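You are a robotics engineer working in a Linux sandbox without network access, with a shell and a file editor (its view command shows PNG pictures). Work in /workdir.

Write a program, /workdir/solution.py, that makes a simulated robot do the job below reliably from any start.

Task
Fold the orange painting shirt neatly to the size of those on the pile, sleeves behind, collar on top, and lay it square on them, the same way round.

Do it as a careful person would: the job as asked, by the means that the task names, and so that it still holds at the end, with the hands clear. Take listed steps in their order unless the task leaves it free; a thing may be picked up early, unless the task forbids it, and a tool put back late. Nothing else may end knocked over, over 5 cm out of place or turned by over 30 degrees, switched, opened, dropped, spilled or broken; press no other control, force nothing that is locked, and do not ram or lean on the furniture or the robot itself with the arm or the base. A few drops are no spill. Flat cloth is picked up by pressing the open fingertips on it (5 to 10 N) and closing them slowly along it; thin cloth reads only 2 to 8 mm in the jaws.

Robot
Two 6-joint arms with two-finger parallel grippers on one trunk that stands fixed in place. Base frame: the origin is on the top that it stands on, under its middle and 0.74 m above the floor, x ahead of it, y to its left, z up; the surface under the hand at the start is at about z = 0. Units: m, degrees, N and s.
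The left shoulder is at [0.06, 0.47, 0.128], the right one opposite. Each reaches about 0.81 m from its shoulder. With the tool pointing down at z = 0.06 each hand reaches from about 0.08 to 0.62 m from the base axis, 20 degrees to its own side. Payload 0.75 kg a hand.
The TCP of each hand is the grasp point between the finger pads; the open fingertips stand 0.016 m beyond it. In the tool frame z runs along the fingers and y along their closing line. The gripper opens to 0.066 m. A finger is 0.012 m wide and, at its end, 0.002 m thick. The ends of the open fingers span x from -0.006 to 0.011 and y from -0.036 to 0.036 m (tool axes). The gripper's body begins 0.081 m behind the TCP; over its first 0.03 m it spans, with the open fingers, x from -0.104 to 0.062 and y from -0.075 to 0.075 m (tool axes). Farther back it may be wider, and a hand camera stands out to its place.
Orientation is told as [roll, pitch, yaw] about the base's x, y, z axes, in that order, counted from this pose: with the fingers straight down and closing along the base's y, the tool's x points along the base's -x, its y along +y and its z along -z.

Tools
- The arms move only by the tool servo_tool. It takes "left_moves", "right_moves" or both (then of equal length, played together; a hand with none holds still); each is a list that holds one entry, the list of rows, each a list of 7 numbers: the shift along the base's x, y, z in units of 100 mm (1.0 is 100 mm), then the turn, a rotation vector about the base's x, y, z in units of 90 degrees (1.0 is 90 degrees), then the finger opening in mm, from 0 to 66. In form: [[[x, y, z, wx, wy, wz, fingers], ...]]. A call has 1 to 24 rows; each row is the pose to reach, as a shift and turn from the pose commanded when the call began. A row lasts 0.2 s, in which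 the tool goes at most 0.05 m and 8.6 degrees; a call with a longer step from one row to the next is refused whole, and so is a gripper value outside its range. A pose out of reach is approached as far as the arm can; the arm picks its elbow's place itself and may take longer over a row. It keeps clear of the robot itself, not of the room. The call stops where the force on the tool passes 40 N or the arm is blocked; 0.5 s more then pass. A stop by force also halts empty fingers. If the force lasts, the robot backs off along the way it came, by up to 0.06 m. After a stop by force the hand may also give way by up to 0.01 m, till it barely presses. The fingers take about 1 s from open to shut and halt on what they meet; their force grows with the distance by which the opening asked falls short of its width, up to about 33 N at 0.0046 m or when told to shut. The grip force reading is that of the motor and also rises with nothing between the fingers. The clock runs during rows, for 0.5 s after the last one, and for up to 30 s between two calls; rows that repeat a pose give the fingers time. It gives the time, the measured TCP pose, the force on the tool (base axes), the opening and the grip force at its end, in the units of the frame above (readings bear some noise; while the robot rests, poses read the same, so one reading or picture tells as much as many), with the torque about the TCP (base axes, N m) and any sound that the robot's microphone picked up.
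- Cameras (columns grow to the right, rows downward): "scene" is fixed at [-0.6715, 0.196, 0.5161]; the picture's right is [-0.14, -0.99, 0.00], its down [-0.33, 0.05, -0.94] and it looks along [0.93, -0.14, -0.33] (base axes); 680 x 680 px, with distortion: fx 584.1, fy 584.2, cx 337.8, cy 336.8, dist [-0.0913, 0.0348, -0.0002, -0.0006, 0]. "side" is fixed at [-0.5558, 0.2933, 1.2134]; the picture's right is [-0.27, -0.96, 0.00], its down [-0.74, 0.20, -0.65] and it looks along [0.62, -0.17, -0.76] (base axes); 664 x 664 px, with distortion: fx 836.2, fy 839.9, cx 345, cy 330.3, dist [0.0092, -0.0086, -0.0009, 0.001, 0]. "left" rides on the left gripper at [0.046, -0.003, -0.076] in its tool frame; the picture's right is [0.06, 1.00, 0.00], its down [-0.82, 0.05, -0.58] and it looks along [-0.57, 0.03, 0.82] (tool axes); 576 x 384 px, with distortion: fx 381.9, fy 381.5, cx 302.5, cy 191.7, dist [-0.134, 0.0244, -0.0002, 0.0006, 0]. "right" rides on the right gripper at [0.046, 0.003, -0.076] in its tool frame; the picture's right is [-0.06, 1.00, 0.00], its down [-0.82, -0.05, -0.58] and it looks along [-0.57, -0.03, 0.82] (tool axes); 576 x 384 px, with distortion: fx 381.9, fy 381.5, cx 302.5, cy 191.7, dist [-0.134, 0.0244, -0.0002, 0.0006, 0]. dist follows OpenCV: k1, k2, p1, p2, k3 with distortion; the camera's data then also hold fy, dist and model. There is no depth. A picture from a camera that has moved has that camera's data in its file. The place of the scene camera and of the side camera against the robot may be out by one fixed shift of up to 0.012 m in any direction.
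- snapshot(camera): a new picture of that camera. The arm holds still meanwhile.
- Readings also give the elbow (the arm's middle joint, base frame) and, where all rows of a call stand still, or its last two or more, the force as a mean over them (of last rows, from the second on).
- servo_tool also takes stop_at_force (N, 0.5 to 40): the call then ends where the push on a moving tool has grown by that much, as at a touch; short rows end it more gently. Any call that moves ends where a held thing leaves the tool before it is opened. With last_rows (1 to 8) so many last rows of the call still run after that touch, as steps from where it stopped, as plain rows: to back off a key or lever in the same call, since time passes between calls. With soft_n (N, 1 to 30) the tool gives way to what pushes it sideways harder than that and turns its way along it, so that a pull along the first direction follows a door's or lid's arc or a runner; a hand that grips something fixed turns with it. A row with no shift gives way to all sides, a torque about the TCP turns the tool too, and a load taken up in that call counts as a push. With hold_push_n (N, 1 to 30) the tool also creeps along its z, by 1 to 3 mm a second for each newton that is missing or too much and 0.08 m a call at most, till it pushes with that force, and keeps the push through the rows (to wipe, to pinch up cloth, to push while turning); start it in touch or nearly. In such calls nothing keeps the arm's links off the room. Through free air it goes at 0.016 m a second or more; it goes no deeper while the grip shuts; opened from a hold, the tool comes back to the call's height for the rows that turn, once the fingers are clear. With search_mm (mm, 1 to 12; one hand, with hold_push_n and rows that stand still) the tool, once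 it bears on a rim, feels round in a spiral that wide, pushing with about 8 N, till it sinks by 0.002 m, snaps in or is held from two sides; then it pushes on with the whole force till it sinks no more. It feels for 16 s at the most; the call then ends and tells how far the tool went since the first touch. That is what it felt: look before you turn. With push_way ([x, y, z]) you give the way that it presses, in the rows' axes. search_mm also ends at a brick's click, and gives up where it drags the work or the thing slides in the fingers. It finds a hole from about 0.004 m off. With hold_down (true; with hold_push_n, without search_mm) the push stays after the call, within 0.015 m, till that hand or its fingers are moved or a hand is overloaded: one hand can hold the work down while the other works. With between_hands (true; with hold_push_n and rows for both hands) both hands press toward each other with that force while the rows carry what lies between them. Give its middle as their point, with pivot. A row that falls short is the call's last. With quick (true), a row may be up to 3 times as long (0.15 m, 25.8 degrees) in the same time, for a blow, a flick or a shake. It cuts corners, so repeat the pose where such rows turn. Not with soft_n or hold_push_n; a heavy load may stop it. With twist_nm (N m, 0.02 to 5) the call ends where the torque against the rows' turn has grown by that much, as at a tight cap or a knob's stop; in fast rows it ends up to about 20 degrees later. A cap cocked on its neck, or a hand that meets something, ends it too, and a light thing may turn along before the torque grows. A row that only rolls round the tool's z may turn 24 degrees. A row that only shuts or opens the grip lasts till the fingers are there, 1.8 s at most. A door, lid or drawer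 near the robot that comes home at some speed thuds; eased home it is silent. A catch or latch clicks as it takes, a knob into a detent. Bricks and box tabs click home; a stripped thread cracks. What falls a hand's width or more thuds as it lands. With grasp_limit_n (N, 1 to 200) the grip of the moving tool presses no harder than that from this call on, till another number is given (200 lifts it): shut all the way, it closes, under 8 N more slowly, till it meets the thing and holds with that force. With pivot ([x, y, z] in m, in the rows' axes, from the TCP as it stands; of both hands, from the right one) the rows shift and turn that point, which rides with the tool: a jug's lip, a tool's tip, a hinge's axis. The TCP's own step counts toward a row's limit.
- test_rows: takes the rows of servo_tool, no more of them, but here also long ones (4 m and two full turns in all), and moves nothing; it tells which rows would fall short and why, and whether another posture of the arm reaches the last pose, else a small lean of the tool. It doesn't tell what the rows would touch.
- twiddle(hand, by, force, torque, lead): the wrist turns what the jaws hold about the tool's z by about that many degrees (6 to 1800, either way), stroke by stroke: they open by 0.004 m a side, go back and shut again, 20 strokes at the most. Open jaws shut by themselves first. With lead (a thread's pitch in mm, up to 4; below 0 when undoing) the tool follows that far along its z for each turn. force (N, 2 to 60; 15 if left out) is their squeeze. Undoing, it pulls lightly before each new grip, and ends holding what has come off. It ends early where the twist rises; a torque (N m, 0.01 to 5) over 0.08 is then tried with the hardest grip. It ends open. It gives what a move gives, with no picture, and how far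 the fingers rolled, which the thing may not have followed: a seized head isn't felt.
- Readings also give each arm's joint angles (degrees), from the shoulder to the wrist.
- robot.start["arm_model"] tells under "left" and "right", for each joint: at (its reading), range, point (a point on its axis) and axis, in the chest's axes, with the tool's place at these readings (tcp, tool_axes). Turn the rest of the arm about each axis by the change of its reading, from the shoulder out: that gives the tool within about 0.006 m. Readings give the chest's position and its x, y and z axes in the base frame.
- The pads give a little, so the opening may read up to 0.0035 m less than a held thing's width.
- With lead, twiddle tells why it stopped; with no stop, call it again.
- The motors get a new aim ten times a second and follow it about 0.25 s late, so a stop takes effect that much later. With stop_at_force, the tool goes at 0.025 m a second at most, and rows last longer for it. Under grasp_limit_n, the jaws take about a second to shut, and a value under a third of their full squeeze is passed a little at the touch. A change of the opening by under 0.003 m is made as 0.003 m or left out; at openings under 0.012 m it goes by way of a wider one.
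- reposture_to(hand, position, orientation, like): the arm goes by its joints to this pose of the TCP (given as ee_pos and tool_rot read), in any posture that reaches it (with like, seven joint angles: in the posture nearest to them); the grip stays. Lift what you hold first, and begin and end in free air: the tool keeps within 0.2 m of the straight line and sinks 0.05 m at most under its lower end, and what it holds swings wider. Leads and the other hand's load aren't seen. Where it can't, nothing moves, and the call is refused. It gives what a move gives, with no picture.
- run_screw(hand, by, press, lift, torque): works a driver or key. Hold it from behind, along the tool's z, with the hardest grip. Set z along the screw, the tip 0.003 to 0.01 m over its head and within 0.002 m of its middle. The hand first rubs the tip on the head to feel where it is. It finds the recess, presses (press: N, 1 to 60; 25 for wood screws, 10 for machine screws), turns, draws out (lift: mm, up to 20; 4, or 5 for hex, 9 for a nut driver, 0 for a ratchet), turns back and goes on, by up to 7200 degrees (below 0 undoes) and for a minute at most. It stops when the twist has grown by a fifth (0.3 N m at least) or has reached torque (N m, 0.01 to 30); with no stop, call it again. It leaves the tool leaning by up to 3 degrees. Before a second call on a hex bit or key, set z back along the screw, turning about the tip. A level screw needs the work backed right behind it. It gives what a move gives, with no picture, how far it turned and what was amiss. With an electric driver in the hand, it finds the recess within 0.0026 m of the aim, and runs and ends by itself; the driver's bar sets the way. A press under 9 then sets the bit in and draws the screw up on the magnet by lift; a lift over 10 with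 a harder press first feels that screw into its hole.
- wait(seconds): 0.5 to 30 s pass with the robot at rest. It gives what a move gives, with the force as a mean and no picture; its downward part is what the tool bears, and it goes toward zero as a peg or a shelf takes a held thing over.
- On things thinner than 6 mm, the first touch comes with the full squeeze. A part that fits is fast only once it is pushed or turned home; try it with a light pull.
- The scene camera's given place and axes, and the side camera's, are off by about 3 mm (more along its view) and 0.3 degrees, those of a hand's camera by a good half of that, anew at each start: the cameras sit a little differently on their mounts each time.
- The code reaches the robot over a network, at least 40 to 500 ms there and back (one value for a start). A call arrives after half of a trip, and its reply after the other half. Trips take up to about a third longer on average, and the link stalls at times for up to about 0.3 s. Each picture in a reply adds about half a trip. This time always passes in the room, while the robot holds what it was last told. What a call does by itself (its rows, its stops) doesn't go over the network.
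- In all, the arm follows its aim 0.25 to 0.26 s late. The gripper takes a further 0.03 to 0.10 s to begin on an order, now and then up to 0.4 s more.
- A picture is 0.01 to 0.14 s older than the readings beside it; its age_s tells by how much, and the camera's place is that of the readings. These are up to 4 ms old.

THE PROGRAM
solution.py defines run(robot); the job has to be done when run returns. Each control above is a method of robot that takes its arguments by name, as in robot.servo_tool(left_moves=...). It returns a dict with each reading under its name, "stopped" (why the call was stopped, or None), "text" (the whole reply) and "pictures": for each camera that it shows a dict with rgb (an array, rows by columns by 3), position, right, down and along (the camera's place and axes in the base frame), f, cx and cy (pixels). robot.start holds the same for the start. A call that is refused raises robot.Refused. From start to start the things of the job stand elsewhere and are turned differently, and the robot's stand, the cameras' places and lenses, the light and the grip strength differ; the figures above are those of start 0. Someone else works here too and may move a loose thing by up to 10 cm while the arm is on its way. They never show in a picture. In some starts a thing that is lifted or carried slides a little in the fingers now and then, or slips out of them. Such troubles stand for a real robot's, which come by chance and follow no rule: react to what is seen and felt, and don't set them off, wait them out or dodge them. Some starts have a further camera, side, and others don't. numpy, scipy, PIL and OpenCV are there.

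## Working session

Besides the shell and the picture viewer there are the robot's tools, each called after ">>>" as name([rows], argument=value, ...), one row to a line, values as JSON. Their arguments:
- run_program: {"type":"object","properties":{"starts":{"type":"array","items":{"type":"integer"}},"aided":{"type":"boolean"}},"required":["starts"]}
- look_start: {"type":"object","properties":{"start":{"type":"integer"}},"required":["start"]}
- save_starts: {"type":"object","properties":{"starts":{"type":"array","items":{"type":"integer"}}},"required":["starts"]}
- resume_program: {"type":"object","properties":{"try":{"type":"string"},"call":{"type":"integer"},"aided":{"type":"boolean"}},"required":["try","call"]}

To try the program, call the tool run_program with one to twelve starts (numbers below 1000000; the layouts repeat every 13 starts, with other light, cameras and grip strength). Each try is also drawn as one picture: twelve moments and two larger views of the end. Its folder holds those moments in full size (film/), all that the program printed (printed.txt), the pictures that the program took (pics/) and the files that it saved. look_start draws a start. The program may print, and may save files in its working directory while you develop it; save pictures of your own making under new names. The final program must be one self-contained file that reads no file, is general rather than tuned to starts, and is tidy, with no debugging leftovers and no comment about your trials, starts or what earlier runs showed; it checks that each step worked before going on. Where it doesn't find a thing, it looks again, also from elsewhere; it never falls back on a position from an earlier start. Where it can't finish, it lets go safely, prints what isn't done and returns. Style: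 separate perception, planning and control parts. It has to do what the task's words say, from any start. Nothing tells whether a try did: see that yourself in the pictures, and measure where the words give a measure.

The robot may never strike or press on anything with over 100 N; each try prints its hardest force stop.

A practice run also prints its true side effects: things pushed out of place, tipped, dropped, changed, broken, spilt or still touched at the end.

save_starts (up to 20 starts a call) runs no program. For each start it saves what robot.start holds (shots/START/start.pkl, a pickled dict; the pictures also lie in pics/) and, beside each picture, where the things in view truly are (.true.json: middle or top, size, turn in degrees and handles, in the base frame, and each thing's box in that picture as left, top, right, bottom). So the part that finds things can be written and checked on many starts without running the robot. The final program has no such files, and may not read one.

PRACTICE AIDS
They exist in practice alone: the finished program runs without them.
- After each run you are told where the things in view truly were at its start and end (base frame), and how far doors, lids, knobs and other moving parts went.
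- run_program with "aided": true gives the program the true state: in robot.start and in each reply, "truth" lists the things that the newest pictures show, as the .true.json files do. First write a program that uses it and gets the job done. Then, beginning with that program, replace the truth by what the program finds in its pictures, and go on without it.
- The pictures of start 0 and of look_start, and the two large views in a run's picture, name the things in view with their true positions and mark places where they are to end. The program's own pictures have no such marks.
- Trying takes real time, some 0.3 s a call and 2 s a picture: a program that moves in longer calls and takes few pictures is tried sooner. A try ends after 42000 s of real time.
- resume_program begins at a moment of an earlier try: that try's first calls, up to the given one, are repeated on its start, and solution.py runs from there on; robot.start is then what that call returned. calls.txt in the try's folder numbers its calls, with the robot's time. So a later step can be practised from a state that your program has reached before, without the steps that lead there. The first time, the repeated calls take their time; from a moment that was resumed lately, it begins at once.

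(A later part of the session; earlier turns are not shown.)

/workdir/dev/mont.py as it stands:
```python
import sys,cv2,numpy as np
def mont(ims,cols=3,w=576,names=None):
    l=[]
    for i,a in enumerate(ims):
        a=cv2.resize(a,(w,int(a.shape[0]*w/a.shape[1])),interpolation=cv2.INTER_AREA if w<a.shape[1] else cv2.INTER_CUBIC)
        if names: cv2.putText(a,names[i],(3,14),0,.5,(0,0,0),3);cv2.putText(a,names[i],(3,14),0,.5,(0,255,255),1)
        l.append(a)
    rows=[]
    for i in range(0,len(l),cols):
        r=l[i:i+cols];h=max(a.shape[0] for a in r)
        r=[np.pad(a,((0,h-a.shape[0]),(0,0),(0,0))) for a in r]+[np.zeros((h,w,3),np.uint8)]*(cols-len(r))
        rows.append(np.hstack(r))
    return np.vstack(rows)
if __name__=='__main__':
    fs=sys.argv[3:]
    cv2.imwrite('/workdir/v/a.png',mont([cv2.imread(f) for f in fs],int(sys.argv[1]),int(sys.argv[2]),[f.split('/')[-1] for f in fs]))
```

```bash
cd /workdir; cat src/25_moves.py; cat dev/x9.py; cat dev/build.sh; ls dev | tr '\n' ' '
```

```text
# ======================================================================================
# Planning: spreading the shirt out
# ======================================================================================

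HOVER, LOW = 0.075, 0.012
LONGEST_HANG, LAY_SWEEP = 0.51, 0.07
# At an edge, the fingers meet so far inside the cloth. The hand moves in by this share of its opening as they shut,
# so that the inner finger hardly drags the cloth and the outer one sweeps all its layers up.
BITE, SCOOP = 0.02, 1 / 3
SIDE_GRIPS = np.array([CUFF_TOP - [0.002, BITE], HEM_CORNER + [0.018, -BITE]])


class Move:
    """Joint tracks that come down on the first waypoint, pinch there, let go at the last and draw back.

    Outward points from the pinch over the cloth's edge. The fingers begin at the opening and let go by the parting;
    the wipe then brushes the pinched bit flat. What they pinch has to be at least of that thickness. The tilts (at the
    pinch and later, by hand) are two angles: the toe toward the other hand, which keeps the wrists apart, and the pitch
    along the waypoint's yaw. The outcome outlines where the cloth is to lie afterwards. A move that aims at a hem
    (a frame) pauses where the hands see it.
    """

    def __init__(self, room, hands, waypoints, outcome, outward=(0, 0), opening=0.039, parting=0.022, wipe=(0, 0),
                 thickness=0.0017, tilts=0.0, hem=None):
        def displaced(rows, shift, rise):
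            return np.hstack([rows[:, :3] + at_height(shift, rise), rows[:, 3:]])

        first, last = waypoints[0], waypoints[-1]
        approach = trace([displaced(first, (0, 0), HOVER), displaced(first, (0, 0), 0.004)])
        carry = trace([first, displaced(first, (0, 0), LOW), *waypoints[1:]])[1:]
        wiping = [displaced(last, wipe, 0.003)] if np.any(wipe) else []
        self.rows = np.concatenate([approach, carry, trace([last, *wiping, displaced(last, wipe, HOVER)])[1:]])
        self.pinch = self.pause = len(approach) - 1
        self.release = self.pinch + len(carry)
        if hem:
            self.pause = np.nonzero(hem.beyond(self.rows[..., :2]).mean(1) > HEM_VIEW - 0.002)[0][-1]
        self.room, self.hands, self.outcome, self.thickness, self.hem = room, hands, outcome, thickness, hem
        self.opening, self.starts, self.ends = 1000 * opening, first[:, :2], last[:, :2]
        self.standoffs = SCOOP * opening * np.broadcast_to(outward, self.starts.shape)
        since = np.arange(len(self.rows)) - self.pinch
        self.openings = 1000 * np.select([since <= 0, since > len(carry)], [opening, parting])
        before, after = np.broadcast_to(tilts, (2, len(hands), 2))
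        self.tilts = before + np.clip((since - 1) / 9, 0, 1)[:, None, None] * (after - before)
        self.tracks, self.cost = self.plan(0, {hand: PARKED for hand in HANDS if hand not in hands})

    def plan(self, first, now):
        rows, (toes, pitches) = self.rows[first:].copy(), np.split(self.tilts[first:], 2, -1)
        carried = rows[max(self.pinch + 2 - first, 0):]
        carried[..., 2] = np.maximum(carried[..., 2], self.room.floor(carried[..., :2]))
        slants = toes * unit((rows[:, ::-1] - rows)[..., :2]) + pitches * heading(rows[..., 3])
        strokes = {hand: Stroke(hand, rows[:, i], self.openings[first:], self.pinch - first, slants[:, i],
                                self.standoffs[i]) for i, hand in enumerate(self.hands)}
        return plan_strokes(strokes, self.room, now)

    def axes_at(self, row):
        """The axes of each hand's tool at a row, as seen from the row's yaw."""
        return turn(2, -self.rows[row, :, 3]) @ [tool_pose(hand, self.tracks[hand][row])[1] for hand in self.hands]

    def aim_at(self, hem):
        """Bend the path after the pause toward where the hem really lies."""
        rows = self.rows[self.pause:]
        shares = np.clip(np.arange(len(rows)) / 3, 0, 1)[:, None]
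        rows[..., :2] += shares[..., None] * (hem.to_table(self.hem.to_local(rows[..., :2])) - rows[..., :2])
        rows[..., 3] += shares * (hem.angle - self.hem.angle)
        rest, _ = self.plan(self.pause, {hand: track[self.pause] for hand, track in self.tracks.items()})
        for hand, track in self.tracks.items():
            track[self.pause:] = rest[hand]
        self.outcome = hem.to_table(self.hem.to_local(self.outcome))


def first_possible(plan, options, most):
    """The plan for the first of the options that the arms can follow, or None."""
    for option in itertools.islice(options, most):
        try:
            return plan(*option)
        except Trouble:
            continue
    return None


def cheapest(plan, options, flaw):
    """The plan for that one of the options which suits the arms best, counting a flaw (a function of the move)."""
    moves = [move for move in (first_possible(plan, [option], 1) for option in options) if move]
    if not moves:
        raise Trouble("the arms cannot follow the path")
    return min(moves, key=lambda move: move.cost + flaw(move))


def awkwardness(hand, tips):
    """Roughly how far (m) places of the fingertips lie outside the hand's easy reach."""
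    offset, height = tips[..., :2] - SHOULDER[hand][:2], tips[..., 2]
    radius = norm(offset)
    past_middle = np.clip(0.1 - SIDE[hand] * tips[..., 1], 0, 0.1) / 0.1
    return (np.maximum(np.hypot(radius, height - 0.08) - 0.66, 0) + np.maximum(0.21 + 0.2 * height - radius, 0)
            + past_middle * np.maximum(0.1 - 0.1 * height - 0.1 * SIDE[hand] * tips[..., 1] - tips[..., 0], 0))


def best_spots(bench, angles, body, marks, visits):
    """Frames on the table, the best first, in which a body of cloth lies free, its marks can be pinched and the
    hands reach the places that they visit; all these are given in the frame."""
    origins = lattice([0.0, -0.14], [0.54, 0.5], 0.02).reshape(-1, 2) * [1, bench.side]
    origins, angles = np.repeat(origins, len(angles), 0), np.tile(angles, len(origins))
    frames = Frame(origins[:, None], angles[:, None])
    inside = [point for point in lattice(body.min(0) + 0.03, body.max(0), 0.06).reshape(-1, 2)
              if cv2.pointPolygonTest(np.float32(body), point, False) > 0]
    body, marks = frames.to_table(np.vstack([around(body, 0.05), inside])), frames.to_table(marks)
    intrusion = np.maximum(0.012 - bench.clearance(body), 0)
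    cost = 4 * np.maximum(0.01 - bench.on_table(body), 0).mean(1) + 0.3 * np.maximum(0.1 - norm(body).min(1), 0)
    cost[(bench.on_table(body) < 0).mean(1) > 0.15] = np.inf
    cost += 4 * np.maximum(0.045 - bench.pile.distance(body).min(1), 0)
    cost += 3 * intrusion.max(1) + 20 * intrusion[:, -len(inside):].max(1)
    cost += (2 * np.maximum(0.025 - bench.on_table(marks), 0) + np.maximum(0.045 - bench.clearance(marks), 0)).sum(1)
    for hand, places in visits.items():
        tips = at_height(frames.to_table(places[:, :2]), places[:, 2])
        cost += awkwardness(hand, tips).sum(1) + 0.1 * ((norm(tips - SHOULDER[hand]) - 0.45) ** 2).mean(1)
        cost += 8 * np.maximum(tips[..., 0].max(1) + 0.045 - bench.walls[1], 0)
        cost += 20 * np.maximum(NEAREST_REACH + 0.012 - norm(tips[..., :2] - SHOULDER[hand][:2]).min(1), 0)
        cost += 20 * np.maximum(MAST_BERTH + 0.02 - norm(tips[..., :2]).min(1), 0)
    while np.isfinite(cost.min()):
        best = np.argmin(cost)
        yield Frame(origins[best], angles[best])
        cost[norm(origins - origins[best]) + 0.2 * np.abs(angles - angles[best]) < 0.05] = np.inf


def laying_path(ends, depths, way, sweep, floor=0.0):
    """Places (moment by hand) that lay hanging cloth down along a way, so that the hands end at these points.

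    depths tells how much cloth hangs under each hand; its lower end is first swept along so that it trails.
    """
    depths = np.asarray(depths, float)
    stages = [(-0.03, sweep), (0.02, 0.8 * sweep), (0.4 * depths.min(), 0), (depths.min() - LOW, 0),
              (depths.max() - LOW, 0)]
    places = [at_height(ends - way * (np.maximum(depths - laid, 0) + lag + 0.008)[:, None],
                        floor + np.maximum(depths - laid, LOW)) for laid, lag in dict.fromkeys(stages)]
    places[0][:, :2] = places[1][:, :2] - 0.02 * way
    return np.array(places + [at_height(ends, floor + LOW)])


def lift_and_lay(starts, yaw, twist, laying, firmness, stages=((0.05, 0.3), (0.35, 0.7), (0.7, 0.95))):
    """Waypoints that lift cloth from the starts, turn it by the twist on the way and follow the laying path.

    The stages tell which shares of the way and of the rise are done together.
    """
    tops = laying[0]
    middle, arms = starts.mean(0), (starts - starts.mean(0))[:, :2]
    waypoints = [waypoint(starts, yaw, 3)]
    for travel, rise in stages:
        tilt = rise * (tops[:, 2] - tops[:, 2].mean())
        spread = np.sqrt(np.maximum(norm(arms) ** 2 - tilt ** 2, 0))[:, None] * heading(bearing(arms) + travel * twist)
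        centre = middle + np.array([travel, travel, rise]) * (tops.mean(0) - middle)
        waypoints.append(waypoint(centre + at_height(spread, tilt), yaw + travel * twist, firmness))
    return waypoints + [waypoint(places, yaw + twist, firmness) for places in laying]


def plan_one_handed_lay(bench, room, hand, grip, inward, floor=0.0):
    """One hand lifts the shirt at a grip and lays it down at full length, with that end toward the pile (inward) or
    away from it. The stacker cannot reach so far, and only brings it over."""
    length = LONGEST_HANG if hand == bench.folder else LONGEST_HANG / 2
    body = box([0.02 - length, -0.08], [0, 0.08])
    laying = laying_path(np.zeros((1, 2)), [length], np.array([1.0, 0]), 0.05, floor=0.008)
    visits = {OTHER[hand]: np.array([[0 if inward else 0.08 - length, 0, 0]]), hand: laying[[0, 2, -1], 0]}
    angles = bench.side * np.radians(np.arange(70, 111, 10) - 180 * inward)
    spot = next(best_spots(bench, angles, body, np.array([[0, 0], [0.03 - length, 0]]), visits), None)
    if spot is None:
        raise Trouble("there is no room for the shirt")
    waypoints = lift_and_lay(at_height(grip.origin[None], floor + 0.004), grip.angle, 0,
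                             at_height(spot.to_table(laying[..., :2]), laying[..., 2]), 0)
    waypoints[0][:, 4] = 0.5
    return Move(room, [hand], waypoints, spot.to_table(body), opening=0.036, parting=0.04)


def plan_drawing_out(bench, room, sight, corners, inward):
    """Lay the shirt out by the first of these corners that a hand reaches."""
    return first_possible(lambda hand, corner: plan_one_handed_lay(bench, room, hand, sight.grip_at(corner), inward),
                          itertools.product((bench.folder, bench.stacker), corners[:4]), 8)


def plan_clearing(bench, room):
    """Take the shirt off the pile."""
    grip = Frame(bench.pile.frame.to_table([0.02, 0]), bench.pile.frame.angle)
    return plan_one_handed_lay(bench, room, bench.stacker, grip, False, bench.pile.height + 0.01)


def plan_two_handed_lay(bench, room, starts, ends, body, way, angles, marks, gather=0.0, outward=(0, 0)):
    """Folder and stacker lift the cloth at the starts and lay it down where there is room.

    Their ends, the body of the cloth, the way of laying it and the marks that are to be pinched next are given in the
    cloth's frame. As it sinks, the folder draws nearer to the stacker by the gather.
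    """
    hands = [bench.folder, bench.stacker]
    laying = laying_path(ends, ends @ way - (body @ way).min(), way, LAY_SWEEP)
    laying[:, 0, 0] += gather * np.clip((laying[:, 0, 2] - LOW) / 0.2, 0, 1)
    visits = {hand: np.vstack([laying[[0, 2, -1], i], at_height(marks[i], 0)]) for i, hand in enumerate(hands)}
    yaw = bearing(starts[0] - starts[1])

    def plan(spot):
        places = at_height(spot.to_table(laying[..., :2]), laying[..., 2])
        before, after = wrap(np.array([yaw, bearing(places[-1, 0] - places[-1, 1])]) - bench.side * np.pi / 2)
        waypoints = lift_and_lay(at_height(starts, 0), yaw, after - before, places, 0.12)
        return Move(room, hands, waypoints, spot.to_table(body), outward, parting=0.026, wipe=0.02 * spot.turned(way))

    return first_possible(plan, zip(best_spots(bench, angles, body, np.vstack(marks), visits)), 6)


def within_reach(bench, grips):
    """Whether the folder can take the first of two points while the stacker takes the second."""
    strain = max(awkwardness(hand, at_height(grip, 0)) for hand, grip in zip((bench.folder, bench.stacker), grips))
    return strain < 0.1 and bench.side * unit(grips[0] - grips[1])[1] > -0.35 and bench.on_table(grips).min() > 0.012


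def plan_stretching(bench, room, sight, head):
    """Both hands lift a drawn-out shirt by its head and its tail, so that it falls open, and lay it down: away
    from the robot where the table is deep enough for that, else toward it."""
    tails = sight.ranked_corners(lambda corners: norm(corners - head))
    heads = sight.ranked_corners(lambda corners: norm(corners - tails[0]) - 0.5 * norm(corners - head))
    options = [np.array([sight.grip_at(end).origin for end in (heads[0], tail)]) for tail in tails[:2]]
    options = [grips[np.argsort(-bench.side * grips[:, 1])] for grips in options if norm(grips[0] - grips[1]) > 0.33]
    sense, gather = (-1, 0.0) if bench.front > 0.52 else (1, 0.52 - bench.front)
    way = np.array([0, sense * bench.side])

    def plan(grips):
        span = min(norm(grips[0] - grips[1]) + 0.02, 0.48)
        ends = np.array([[min(span, 0.48 - gather), 0], [0, 0]])
        body = np.vstack([ends + [[0.02, 0], [-0.02, 0]], [0.14, 0] - 0.32 * way, [span - 0.14, 0] - 0.24 * way])
        return plan_two_handed_lay(bench, room, grips, ends, body, way,
                                   bench.side * np.radians(90 + sense * np.arange(-7.5, 31, 7.5)),
                                   [body[[2]], ends[[1]] - 0.02 * way], span - ends[0, 0])

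    return next(filter(None, (plan(grips) for grips in options if within_reach(bench, grips))), None)


def side_grips(sight, lie, sign):
    """About where to pinch the sleeve and the hem corner of one side of a spread shirt."""
    def place(pattern_point):
        return lie.place(np.asarray(pattern_point) * [1, sign])

    grips = place(SIDE_GRIPS)
    for i, (corner, outward) in enumerate(((CUFF_TOP, [0, 1]), (HEM_CORNER, [-1, 1]))):
        expected = place(corner)
        if min(sight.bench.on_table(expected), sight.bench.clearance(expected)) > 0.006:
            found = sight.corner_near(expected, unit(place(corner + outward) - expected))
            grip = grips[i] + found - expected
            grips[i] = grip if read_map(sight.depth, grip) > 0.005 else sight.grip_at(found).origin
    return grips


def plan_spreading(bench, room, sight, bite, grips, sign, tuck=0.0):
    """Both hands lift the shirt by the sleeve and the hem corner of one side and lay it flat toward the robot,
    with its collar away from the pile. The tuck tells how far short of its end the sleeve is taken."""
    outward = sign * across(unit(grips[0] - grips[1]))
    bites = np.array([sight.bite(grip, outward, bite) for grip in grips])
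    if not within_reach(bench, bites):
        return None
    held = SIDE_GRIPS - np.outer(np.maximum((grips - bites) @ outward + [tuck, 0], 0), [0, 1])
    slack = max(norm(held[0] - held[1]) - norm(bites[0] - bites[1]) - 0.04, 0)
    ends = (held + [[0.018, -0.006], [0.018 + slack, -0.006]]) * [1, bench.side]
    marks = [CUFF_TOP * [[1, 0.95], [1, -0.95]], HEM_CORNER * [[1, 0.95], [1, 0.4], [1, -0.4], [1, -0.9]]]
    return plan_two_handed_lay(bench, room, bites, ends, PATTERN, np.array([0, bench.side]),
                               bench.side * np.radians(np.arange(70, 131, 5)), marks, outward=outward)


class Unfolding:
    """Chooses the moves that work a crumpled shirt open.

    Whatever the shirt hangs by, a corner of it comes lowest. Hung by that corner in turn and then stretched between
    both ends, it falls open so far that a sleeve and the hem corner of the same side show. By these it is laid flat.
    Taken by its near side it is laid again as it was; taken by its far side it is turned over, which also undoes a
    pleat at the shoulders. If none of this helps, its body is twisted and is hung out by a sleeve.
    """

    def __init__(self, bench, room, seed):
        self.bench, self.room = bench, room
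        self.chance = np.random.default_rng(seed)
        self.stage, self.released, self.lays = "opened", np.zeros((0, 2)), []

    def needs_turning(self, sight, lie):
        lack, (stations, lanes) = lie.lack(sight), np.abs(PATTERN_RIM.T)
        at_collar, at_hem = lack[(stations > 0.3) & (lanes < 0.11)].max(), lack[stations < 0.1].max()
        return sight.shows_print() or (at_hem < 0.02 and (0.015 < at_collar < 0.028 or self.stage == "laid again"))

    def spreading_offers(self, sight, bite, lie, flanks):
        bench, room = self.bench, self.room
        if lie.misfit(sight) < 0.022 and sight.share() > 0.8:
            near = np.sign(lie.frame.ahead[1])
            for sign in (-near, near) if self.needs_turning(sight, lie) else (near, -near):
                grips = side_grips(sight, lie, sign)
                tuck = SIDE_GRIPS[0, 1] - sign * lie.in_pattern(grips[0])[1]
                yield ("laid again" if sign == near else "laid",
                       plan_spreading(bench, room, sight, bite, grips, sign, tuck * (tuck > 0.025)))
        for flank in flanks:
            if flank.doubt < flanks[0].doubt + 0.006:
                grips = np.array([sight.grip_at(corner).origin for corner in (flank.cuff, flank.hem)])
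                yield "laid", plan_spreading(bench, room, sight, bite, grips, flank.sign)

    def offers(self, sight, bite, lie):
        """Moves (or None where one is out of reach) with the stages that they lead to, the most promising first."""
        bench, room, hung = self.bench, self.room, self.stage.startswith("hung")
        most_doubt = 0.028 if hung else 0.04 if sight.share() < 0.42 else 0.0485
        flanks = [flank for flank in find_flanks(sight)[:3] if flank.doubt < most_doubt]
        twisted = self.lays[-2:] == ["laid again"] * 2 and not self.needs_turning(sight, lie)
        if len(self.lays) < 5 + 3 * is_flat(sight, lie, 0.007) and not twisted:
            yield from self.spreading_offers(sight, bite, lie, flanks)
        else:
            yield "hung by a corner", plan_drawing_out(bench, room, sight, [flank.cuff for flank in flanks], False)
        if flanks:
            yield "hung by a corner", plan_drawing_out(bench, room, sight, [flanks[0].hem], True)
        if self.stage == "hung by a corner":
            yield "opened", plan_stretching(bench, room, sight, self.released[0])
        if hung:
            tails = sight.ranked_corners(lambda corners: norm(corners - self.released[0]))
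            inward = bench.side * (self.released[0] - tails[0])[1] > 0
            yield "hung by a corner", plan_drawing_out(bench, room, sight, tails, inward)
        ajar = sight.share() > 0.45
        yield ("hung by a corner" if ajar else "hung",
               plan_drawing_out(bench, room, sight, sight.ranked_corners(self.freshness), ajar))

    def freshness(self, corners):
        """How far corners stick out; those just let go of count less, lest the same pleats be pinched again."""
        stale = (norm(corners[:, None] - self.released) < 0.07).any(1)
        return norm(corners - corners.mean(0)) - stale + self.chance.uniform(0, 0.05 * len(self.released), len(corners))

    def choose(self, sight, bite, lie, skip):
        """The best offer after skipping so many, as far as there are any."""
        possible = ((stage, move) for stage, move in self.offers(sight, bite, lie) if move)
        return [(self.stage, None), *itertools.islice(possible, skip + 1)][-1]

    def note(self, stage, move):
        self.stage, self.released = stage, move.ends
        self.lays = self.lays + [stage] if stage.startswith("laid") else []


LIMIT=9500
STARTS=[202,203,204,205,208,209,211,212,213,214,219,220]
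def measure(self,tag):
    pile=self.bench.pile; packet=Dev.packet
    chest,view=self.chest_on(pile.corners(), pile.height + PACKET_HEIGHT, pile.frame.origin)
    if chest is None: log('IRON',tag,'no chest'); return False
    packet.follow(chest); t=shirt_truth(); T=place_on_pile(pile,packet); ext=None
    if t:
        C=T.to_local(np.array(t['corners'])[:,:2]); C=C[np.argsort(C[:,0])]; ext=(np.r_[C[:2,0].mean(),C[2:,0].mean(),np.sort(C[:2,1]),np.sort(C[2:,1]),T.to_local(np.array(t['neck'][:2]))]*1e3).round().astype(int)
    P=max([x for x in Dev.truth or [] if 'folded' in x['name']],key=lambda x:x['centre'][2],default=None)
    log('IRON',tag,'pile',P and (P['centre'][:2],P['yaw']),f'#{Dev.calls}','z',t and round((t['top_z']-.042)*1e3),'rip',round(_rp(view,chest,pile.height+PACKET_HEIGHT),2),'kept',round(packet.collar_kept(view,chest,pile.height),2),'over',round(_oh(view,pile)*1e3),'ext',ext,'flower',(T.to_local(chest.origin)*1e3).round(),round(np.degrees(wrap(chest.angle-T.angle)),1))
    closeup(view,pile.corners().mean(0),pile.frame.angle,pile.height+.02,'iron'+tag); return True
_sm=Job.smooth
def smooth(self):
    global SMOOTHING_STROKE,SMOOTHING_STATIONS
    if not measure(self,'0'): return
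    Dev.n=getattr(Dev,'n',STARTS.index(start_no()) if start_no() in STARTS else 0)+1
    SMOOTHING_STROKE=(.012,.028)[Dev.n%2]
    for st in (.06,.14):
        SMOOTHING_STATIONS=(st,); _sm(self)
        if not measure(self,f'{st*1e3:.0f}s{SMOOTHING_STROKE*1e3:.0f}'): break
Job.smooth=smooth
_pr=Arms.press
def pr(self,move,push,*a):
    try: return _pr(self,move,push,*a)
    finally:
        o=self.reply
        if push==3: log('PRESS',round(move.cost,2),*[f"{h[0]} lean {np.degrees(np.arccos(-tool_pose(h,self.posture[h])[1][2,2])):.0f} z {1e3*(self.tip(h,True)[2]-self.room.pile.height):.0f} off {1e3*norm(self.tip(h,True)[:2]-s):.0f} F {o[h+'_wrist_force']}" for h,s in zip(move.hands,move.starts)],o['stopped'] or '')
Arms.press=pr
_stack=Job.stack
def stack(self,*a):
    try: _stack(self,*a)
    except Trouble as e:
        if self.stacked and not any(self.arms.holds(h) for h in HANDS):
            log('REJECTED',e)
            with contextlib.suppress(Trouble):
                oblique(self,self.bench.pile.corners().mean(0),self.bench.pile.height+.02,'obBAD')
        raise
    pile=self.bench.pile; log('STACKED',self.moves,shirt_truth())
    try: oblique(self,pile.corners().mean(0),pile.height+.02,'ob')
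    except Trouble as e: log('dev trouble',e)
    if time.time()-Dev.t0<LIMIT-3500 and 'fake' not in os.getcwd(): self.moves=0; raise Trouble('again')
Job.stack=stack
_ns=neck_seam
def neck_seam(*a): r=_ns(*a); log('SEAM',round(r,3)); return r
_rp=ripple
def ripple(*a): r=_rp(*a); log('RIPPLE',round(r,2)); return r
_ck=Packet.collar_kept
def ck(*a): r=_ck(*a); log('KEPT',round(r,2)); return r
Packet.collar_kept=ck
#!/bin/bash
cd /workdir
if [ $# = 0 ]; then cat src/*.py > solution.py; else cat src/*.py dev/hooks.py "$@" > solution.py; fi
cat src/*.py dev/hooks.py > dev/lib.py
python3 -m py_compile solution.py && echo built; date
base0.py build.sh cal1.pkl cal1.py cal2.py e1.py e2.py e3.py e4.py e5.py ed.py fake.py fakeall.sh fsum.sh geo.py hooks.py ld.py lib.py mont.py p_.py pick.py pin.py pin2.py pk.sh py roll.py rs.sh sag.py seq.py sum.sh t1.py t10.py t11.py t12.py t13.py t14.py t15.py t16.py t17.py t18.py t19.py t2.py t20.py t21.py t22.py t23.py t24.py t25.py t26.py t27.py t28.py t29.py t3.py t30.py t31.py t32.py t33.py t34.py t35.py t36.py t37.py t38.py t39.py t4.py t40.py t41.py t42.py t43.py t44.py t45.py t46.py t5.py t6.py t7.py t8.py t9.py t_body.py t_body2.py t_body3.py t_body4.py t_reach.py t_spots.py t_tmp.py tr.sh x1.py x10.py x2.py x3.py x4.py x5.py x6.py x7.py x8.py x9.py x_common.py 
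```

```bash
cd /workdir/dev; ./py t46.py 28 2>&1 | tail -40 | cut -c1-220; ./py t40.py 28 2>&1 | tail -20 | cut -c1-200
```

```text
28 202 7 L 231 st 145 hem [16 14] -> [19 14] w [7.6, 6.8] fold 1 [[-29,39,6],[-6,19,0]]
28 202 7 L 227 st 144 hem [30 26] -> [35 21] w [6.5, 8.0] fold 1 [[-29,33,3],[-6,14,0]]
28 203 8 L 231 st 145 hem [32 25] -> [-98  14] w [8.1, 5.6] fold 1 [[-29,30,2],[-5,56,-6]]
28 203 8 L 228 st 144 hem [29 29] -> [20 25] w [8.4, 7.7] fold 1 [[-29,32,2],[-6,57,-3]]
28 204 9 L 231 st 144 hem [26 28] -> [36 42] w [6.8, 7.1] fold 1 [[-34,26,0],[-17,43,-4]]
28 205 10 L 226 st 144 hem [36 29] -> [33 14] w [7.5, 7.5] fold 1 [[-29,40,7],[1,4,-3]]
28 205 10 L 230 st 145 hem [29 28] -> [33 15] w [7.2, 6.9] fold 1 [[-29,31,5],[-1,1,2]]
28 208 0 L 231 st 145 hem [ 3 32] -> [ 9 40] w [7.0, 8.3] fold 1 [[-11,38,7],[11,44,-9]]
28 209 1 L 226 st 138 hem [25 30] -> [28 37] w [6.5, 8.0] fold 1 [[-17,22,-1],[-21,26,7]]
28 209 1 L 228 st 135 hem [61 37] -> [19 42] w [6.1, 7.2] fold 1 [[-17,30,4],[-20,32,5]]
28 211 3 L 224 st 145 hem [16 23] -> [23 36] w [8.3, 7.2] fold 1 [[-41,8,-2],[-13,52,-21]]
28 219 11 L 229 st 145 hem [24 11] -> [29 28] w [7.2, 6.8] fold 1 [[-11,22,-1],[12,51,-8]]
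202  138 F in37 y68 z3 w3.4 S in36 y65 z-1 w3.8 OK | 319 F in39 y70 z2 w2.7 S in35 y66 z-1 w3.0 OK
203  152 F in37 y69 z2 w3.7 S in34 y66 z3 w5.0 OK | 342 F in36 y69 z2 w3.7 S in36 y67 z3 w5.0 OK
204  200 F in33 y67 z3 w3.1 S in32 y66 z4 w4.0 OK
205  151 F in40 y67 z2 w0.0 S in36 y68 z4 w5.4 X | 159 F in45 y70 z2 w4.5 S in45 y68 z4 w7.8 OK | 379 F in36 y67 z2 w0.0 S in37 y69 z4 w3.6 X | 387 F in40 y69 z2 w6.0 S in42 y69 z4 w6.6 OK
208  140 F in39 y67 z4 w2.2 S in28 y67 z4 w1.6 X | 148 F in47 y67 z4 w4.2 S in37 y67 z4 w7.0 OK | 286 F in33 y65 z3 w3.2 S in34 y68 z4 w4.5 OK
209  202 F in34 y68 z0 w4.9 S in40 y68 z4 w4.2 OK | 381 F in37 y69 z0 w2.7 S in33 y66 z4 w2.7 OK
211  150 F in38 y69 z4 w4.5 S in32 y64 z1 w4.2 OK | 295 F in35 y67 z4 w4.0 S in32 y66 z1 w4.5 OK
212  216 F in29 y69 z5 w2.5 S in28 y67 z4 w5.0 OK | 405 F in32 y68 z4 w5.0 S in33 y66 z5 w0.0 X | 413 F in48 y69 z5 w7.7 S in40 y66 z4 w6.2 OK
213  236 F in39 y70 z4 w3.6 S in29 y68 z2 w5.0 OK | 374 F in37 y67 z4 w6.3 S in32 y68 z1 w3.7 OK
214  167 F in34 y70 z2 w5.9 S in27 y68 z5 w4.2 OK | 310 F in37 y66 z1 w5.3 S in34 y65 z4 w0.0 X | 318 F in47 y65 z2 w7.3 S in39 y65 z4 w5.1 OK
219  214 F in36 y67 z6 w4.0 S in34 y68 z7 w4.0 OK
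220  188 F in38 y69 z1 w4.0 S in28 y69 z0 w3.2 OK
```

```bash
cd /workdir/dev; cat pick.py | head -30; ./py pick.py 028 4 450 'ob' 2>&1 | tail -20
```

```text
import sys,glob,cv2,re,numpy as np
sys.path.insert(0,'/workdir/dev')
from mont import mont
run=int(sys.argv[1]); cols=int(sys.argv[2]); w=int(sys.argv[3]); pat=sys.argv[4]
fs=[f for k in sys.argv[5:] or ['*'] for f in sorted(glob.glob(f'/workdir/runs/{run:03d}_start{k}/m*.jpg')) if re.search(pat,f.split('/')[-1])]
cv2.imwrite('/workdir/v/a.png',mont([cv2.imread(f) for f in fs],cols,w,[f.split('start')[1].replace('/m',':')[:-4] for f in fs])); print(len(fs))
24
```

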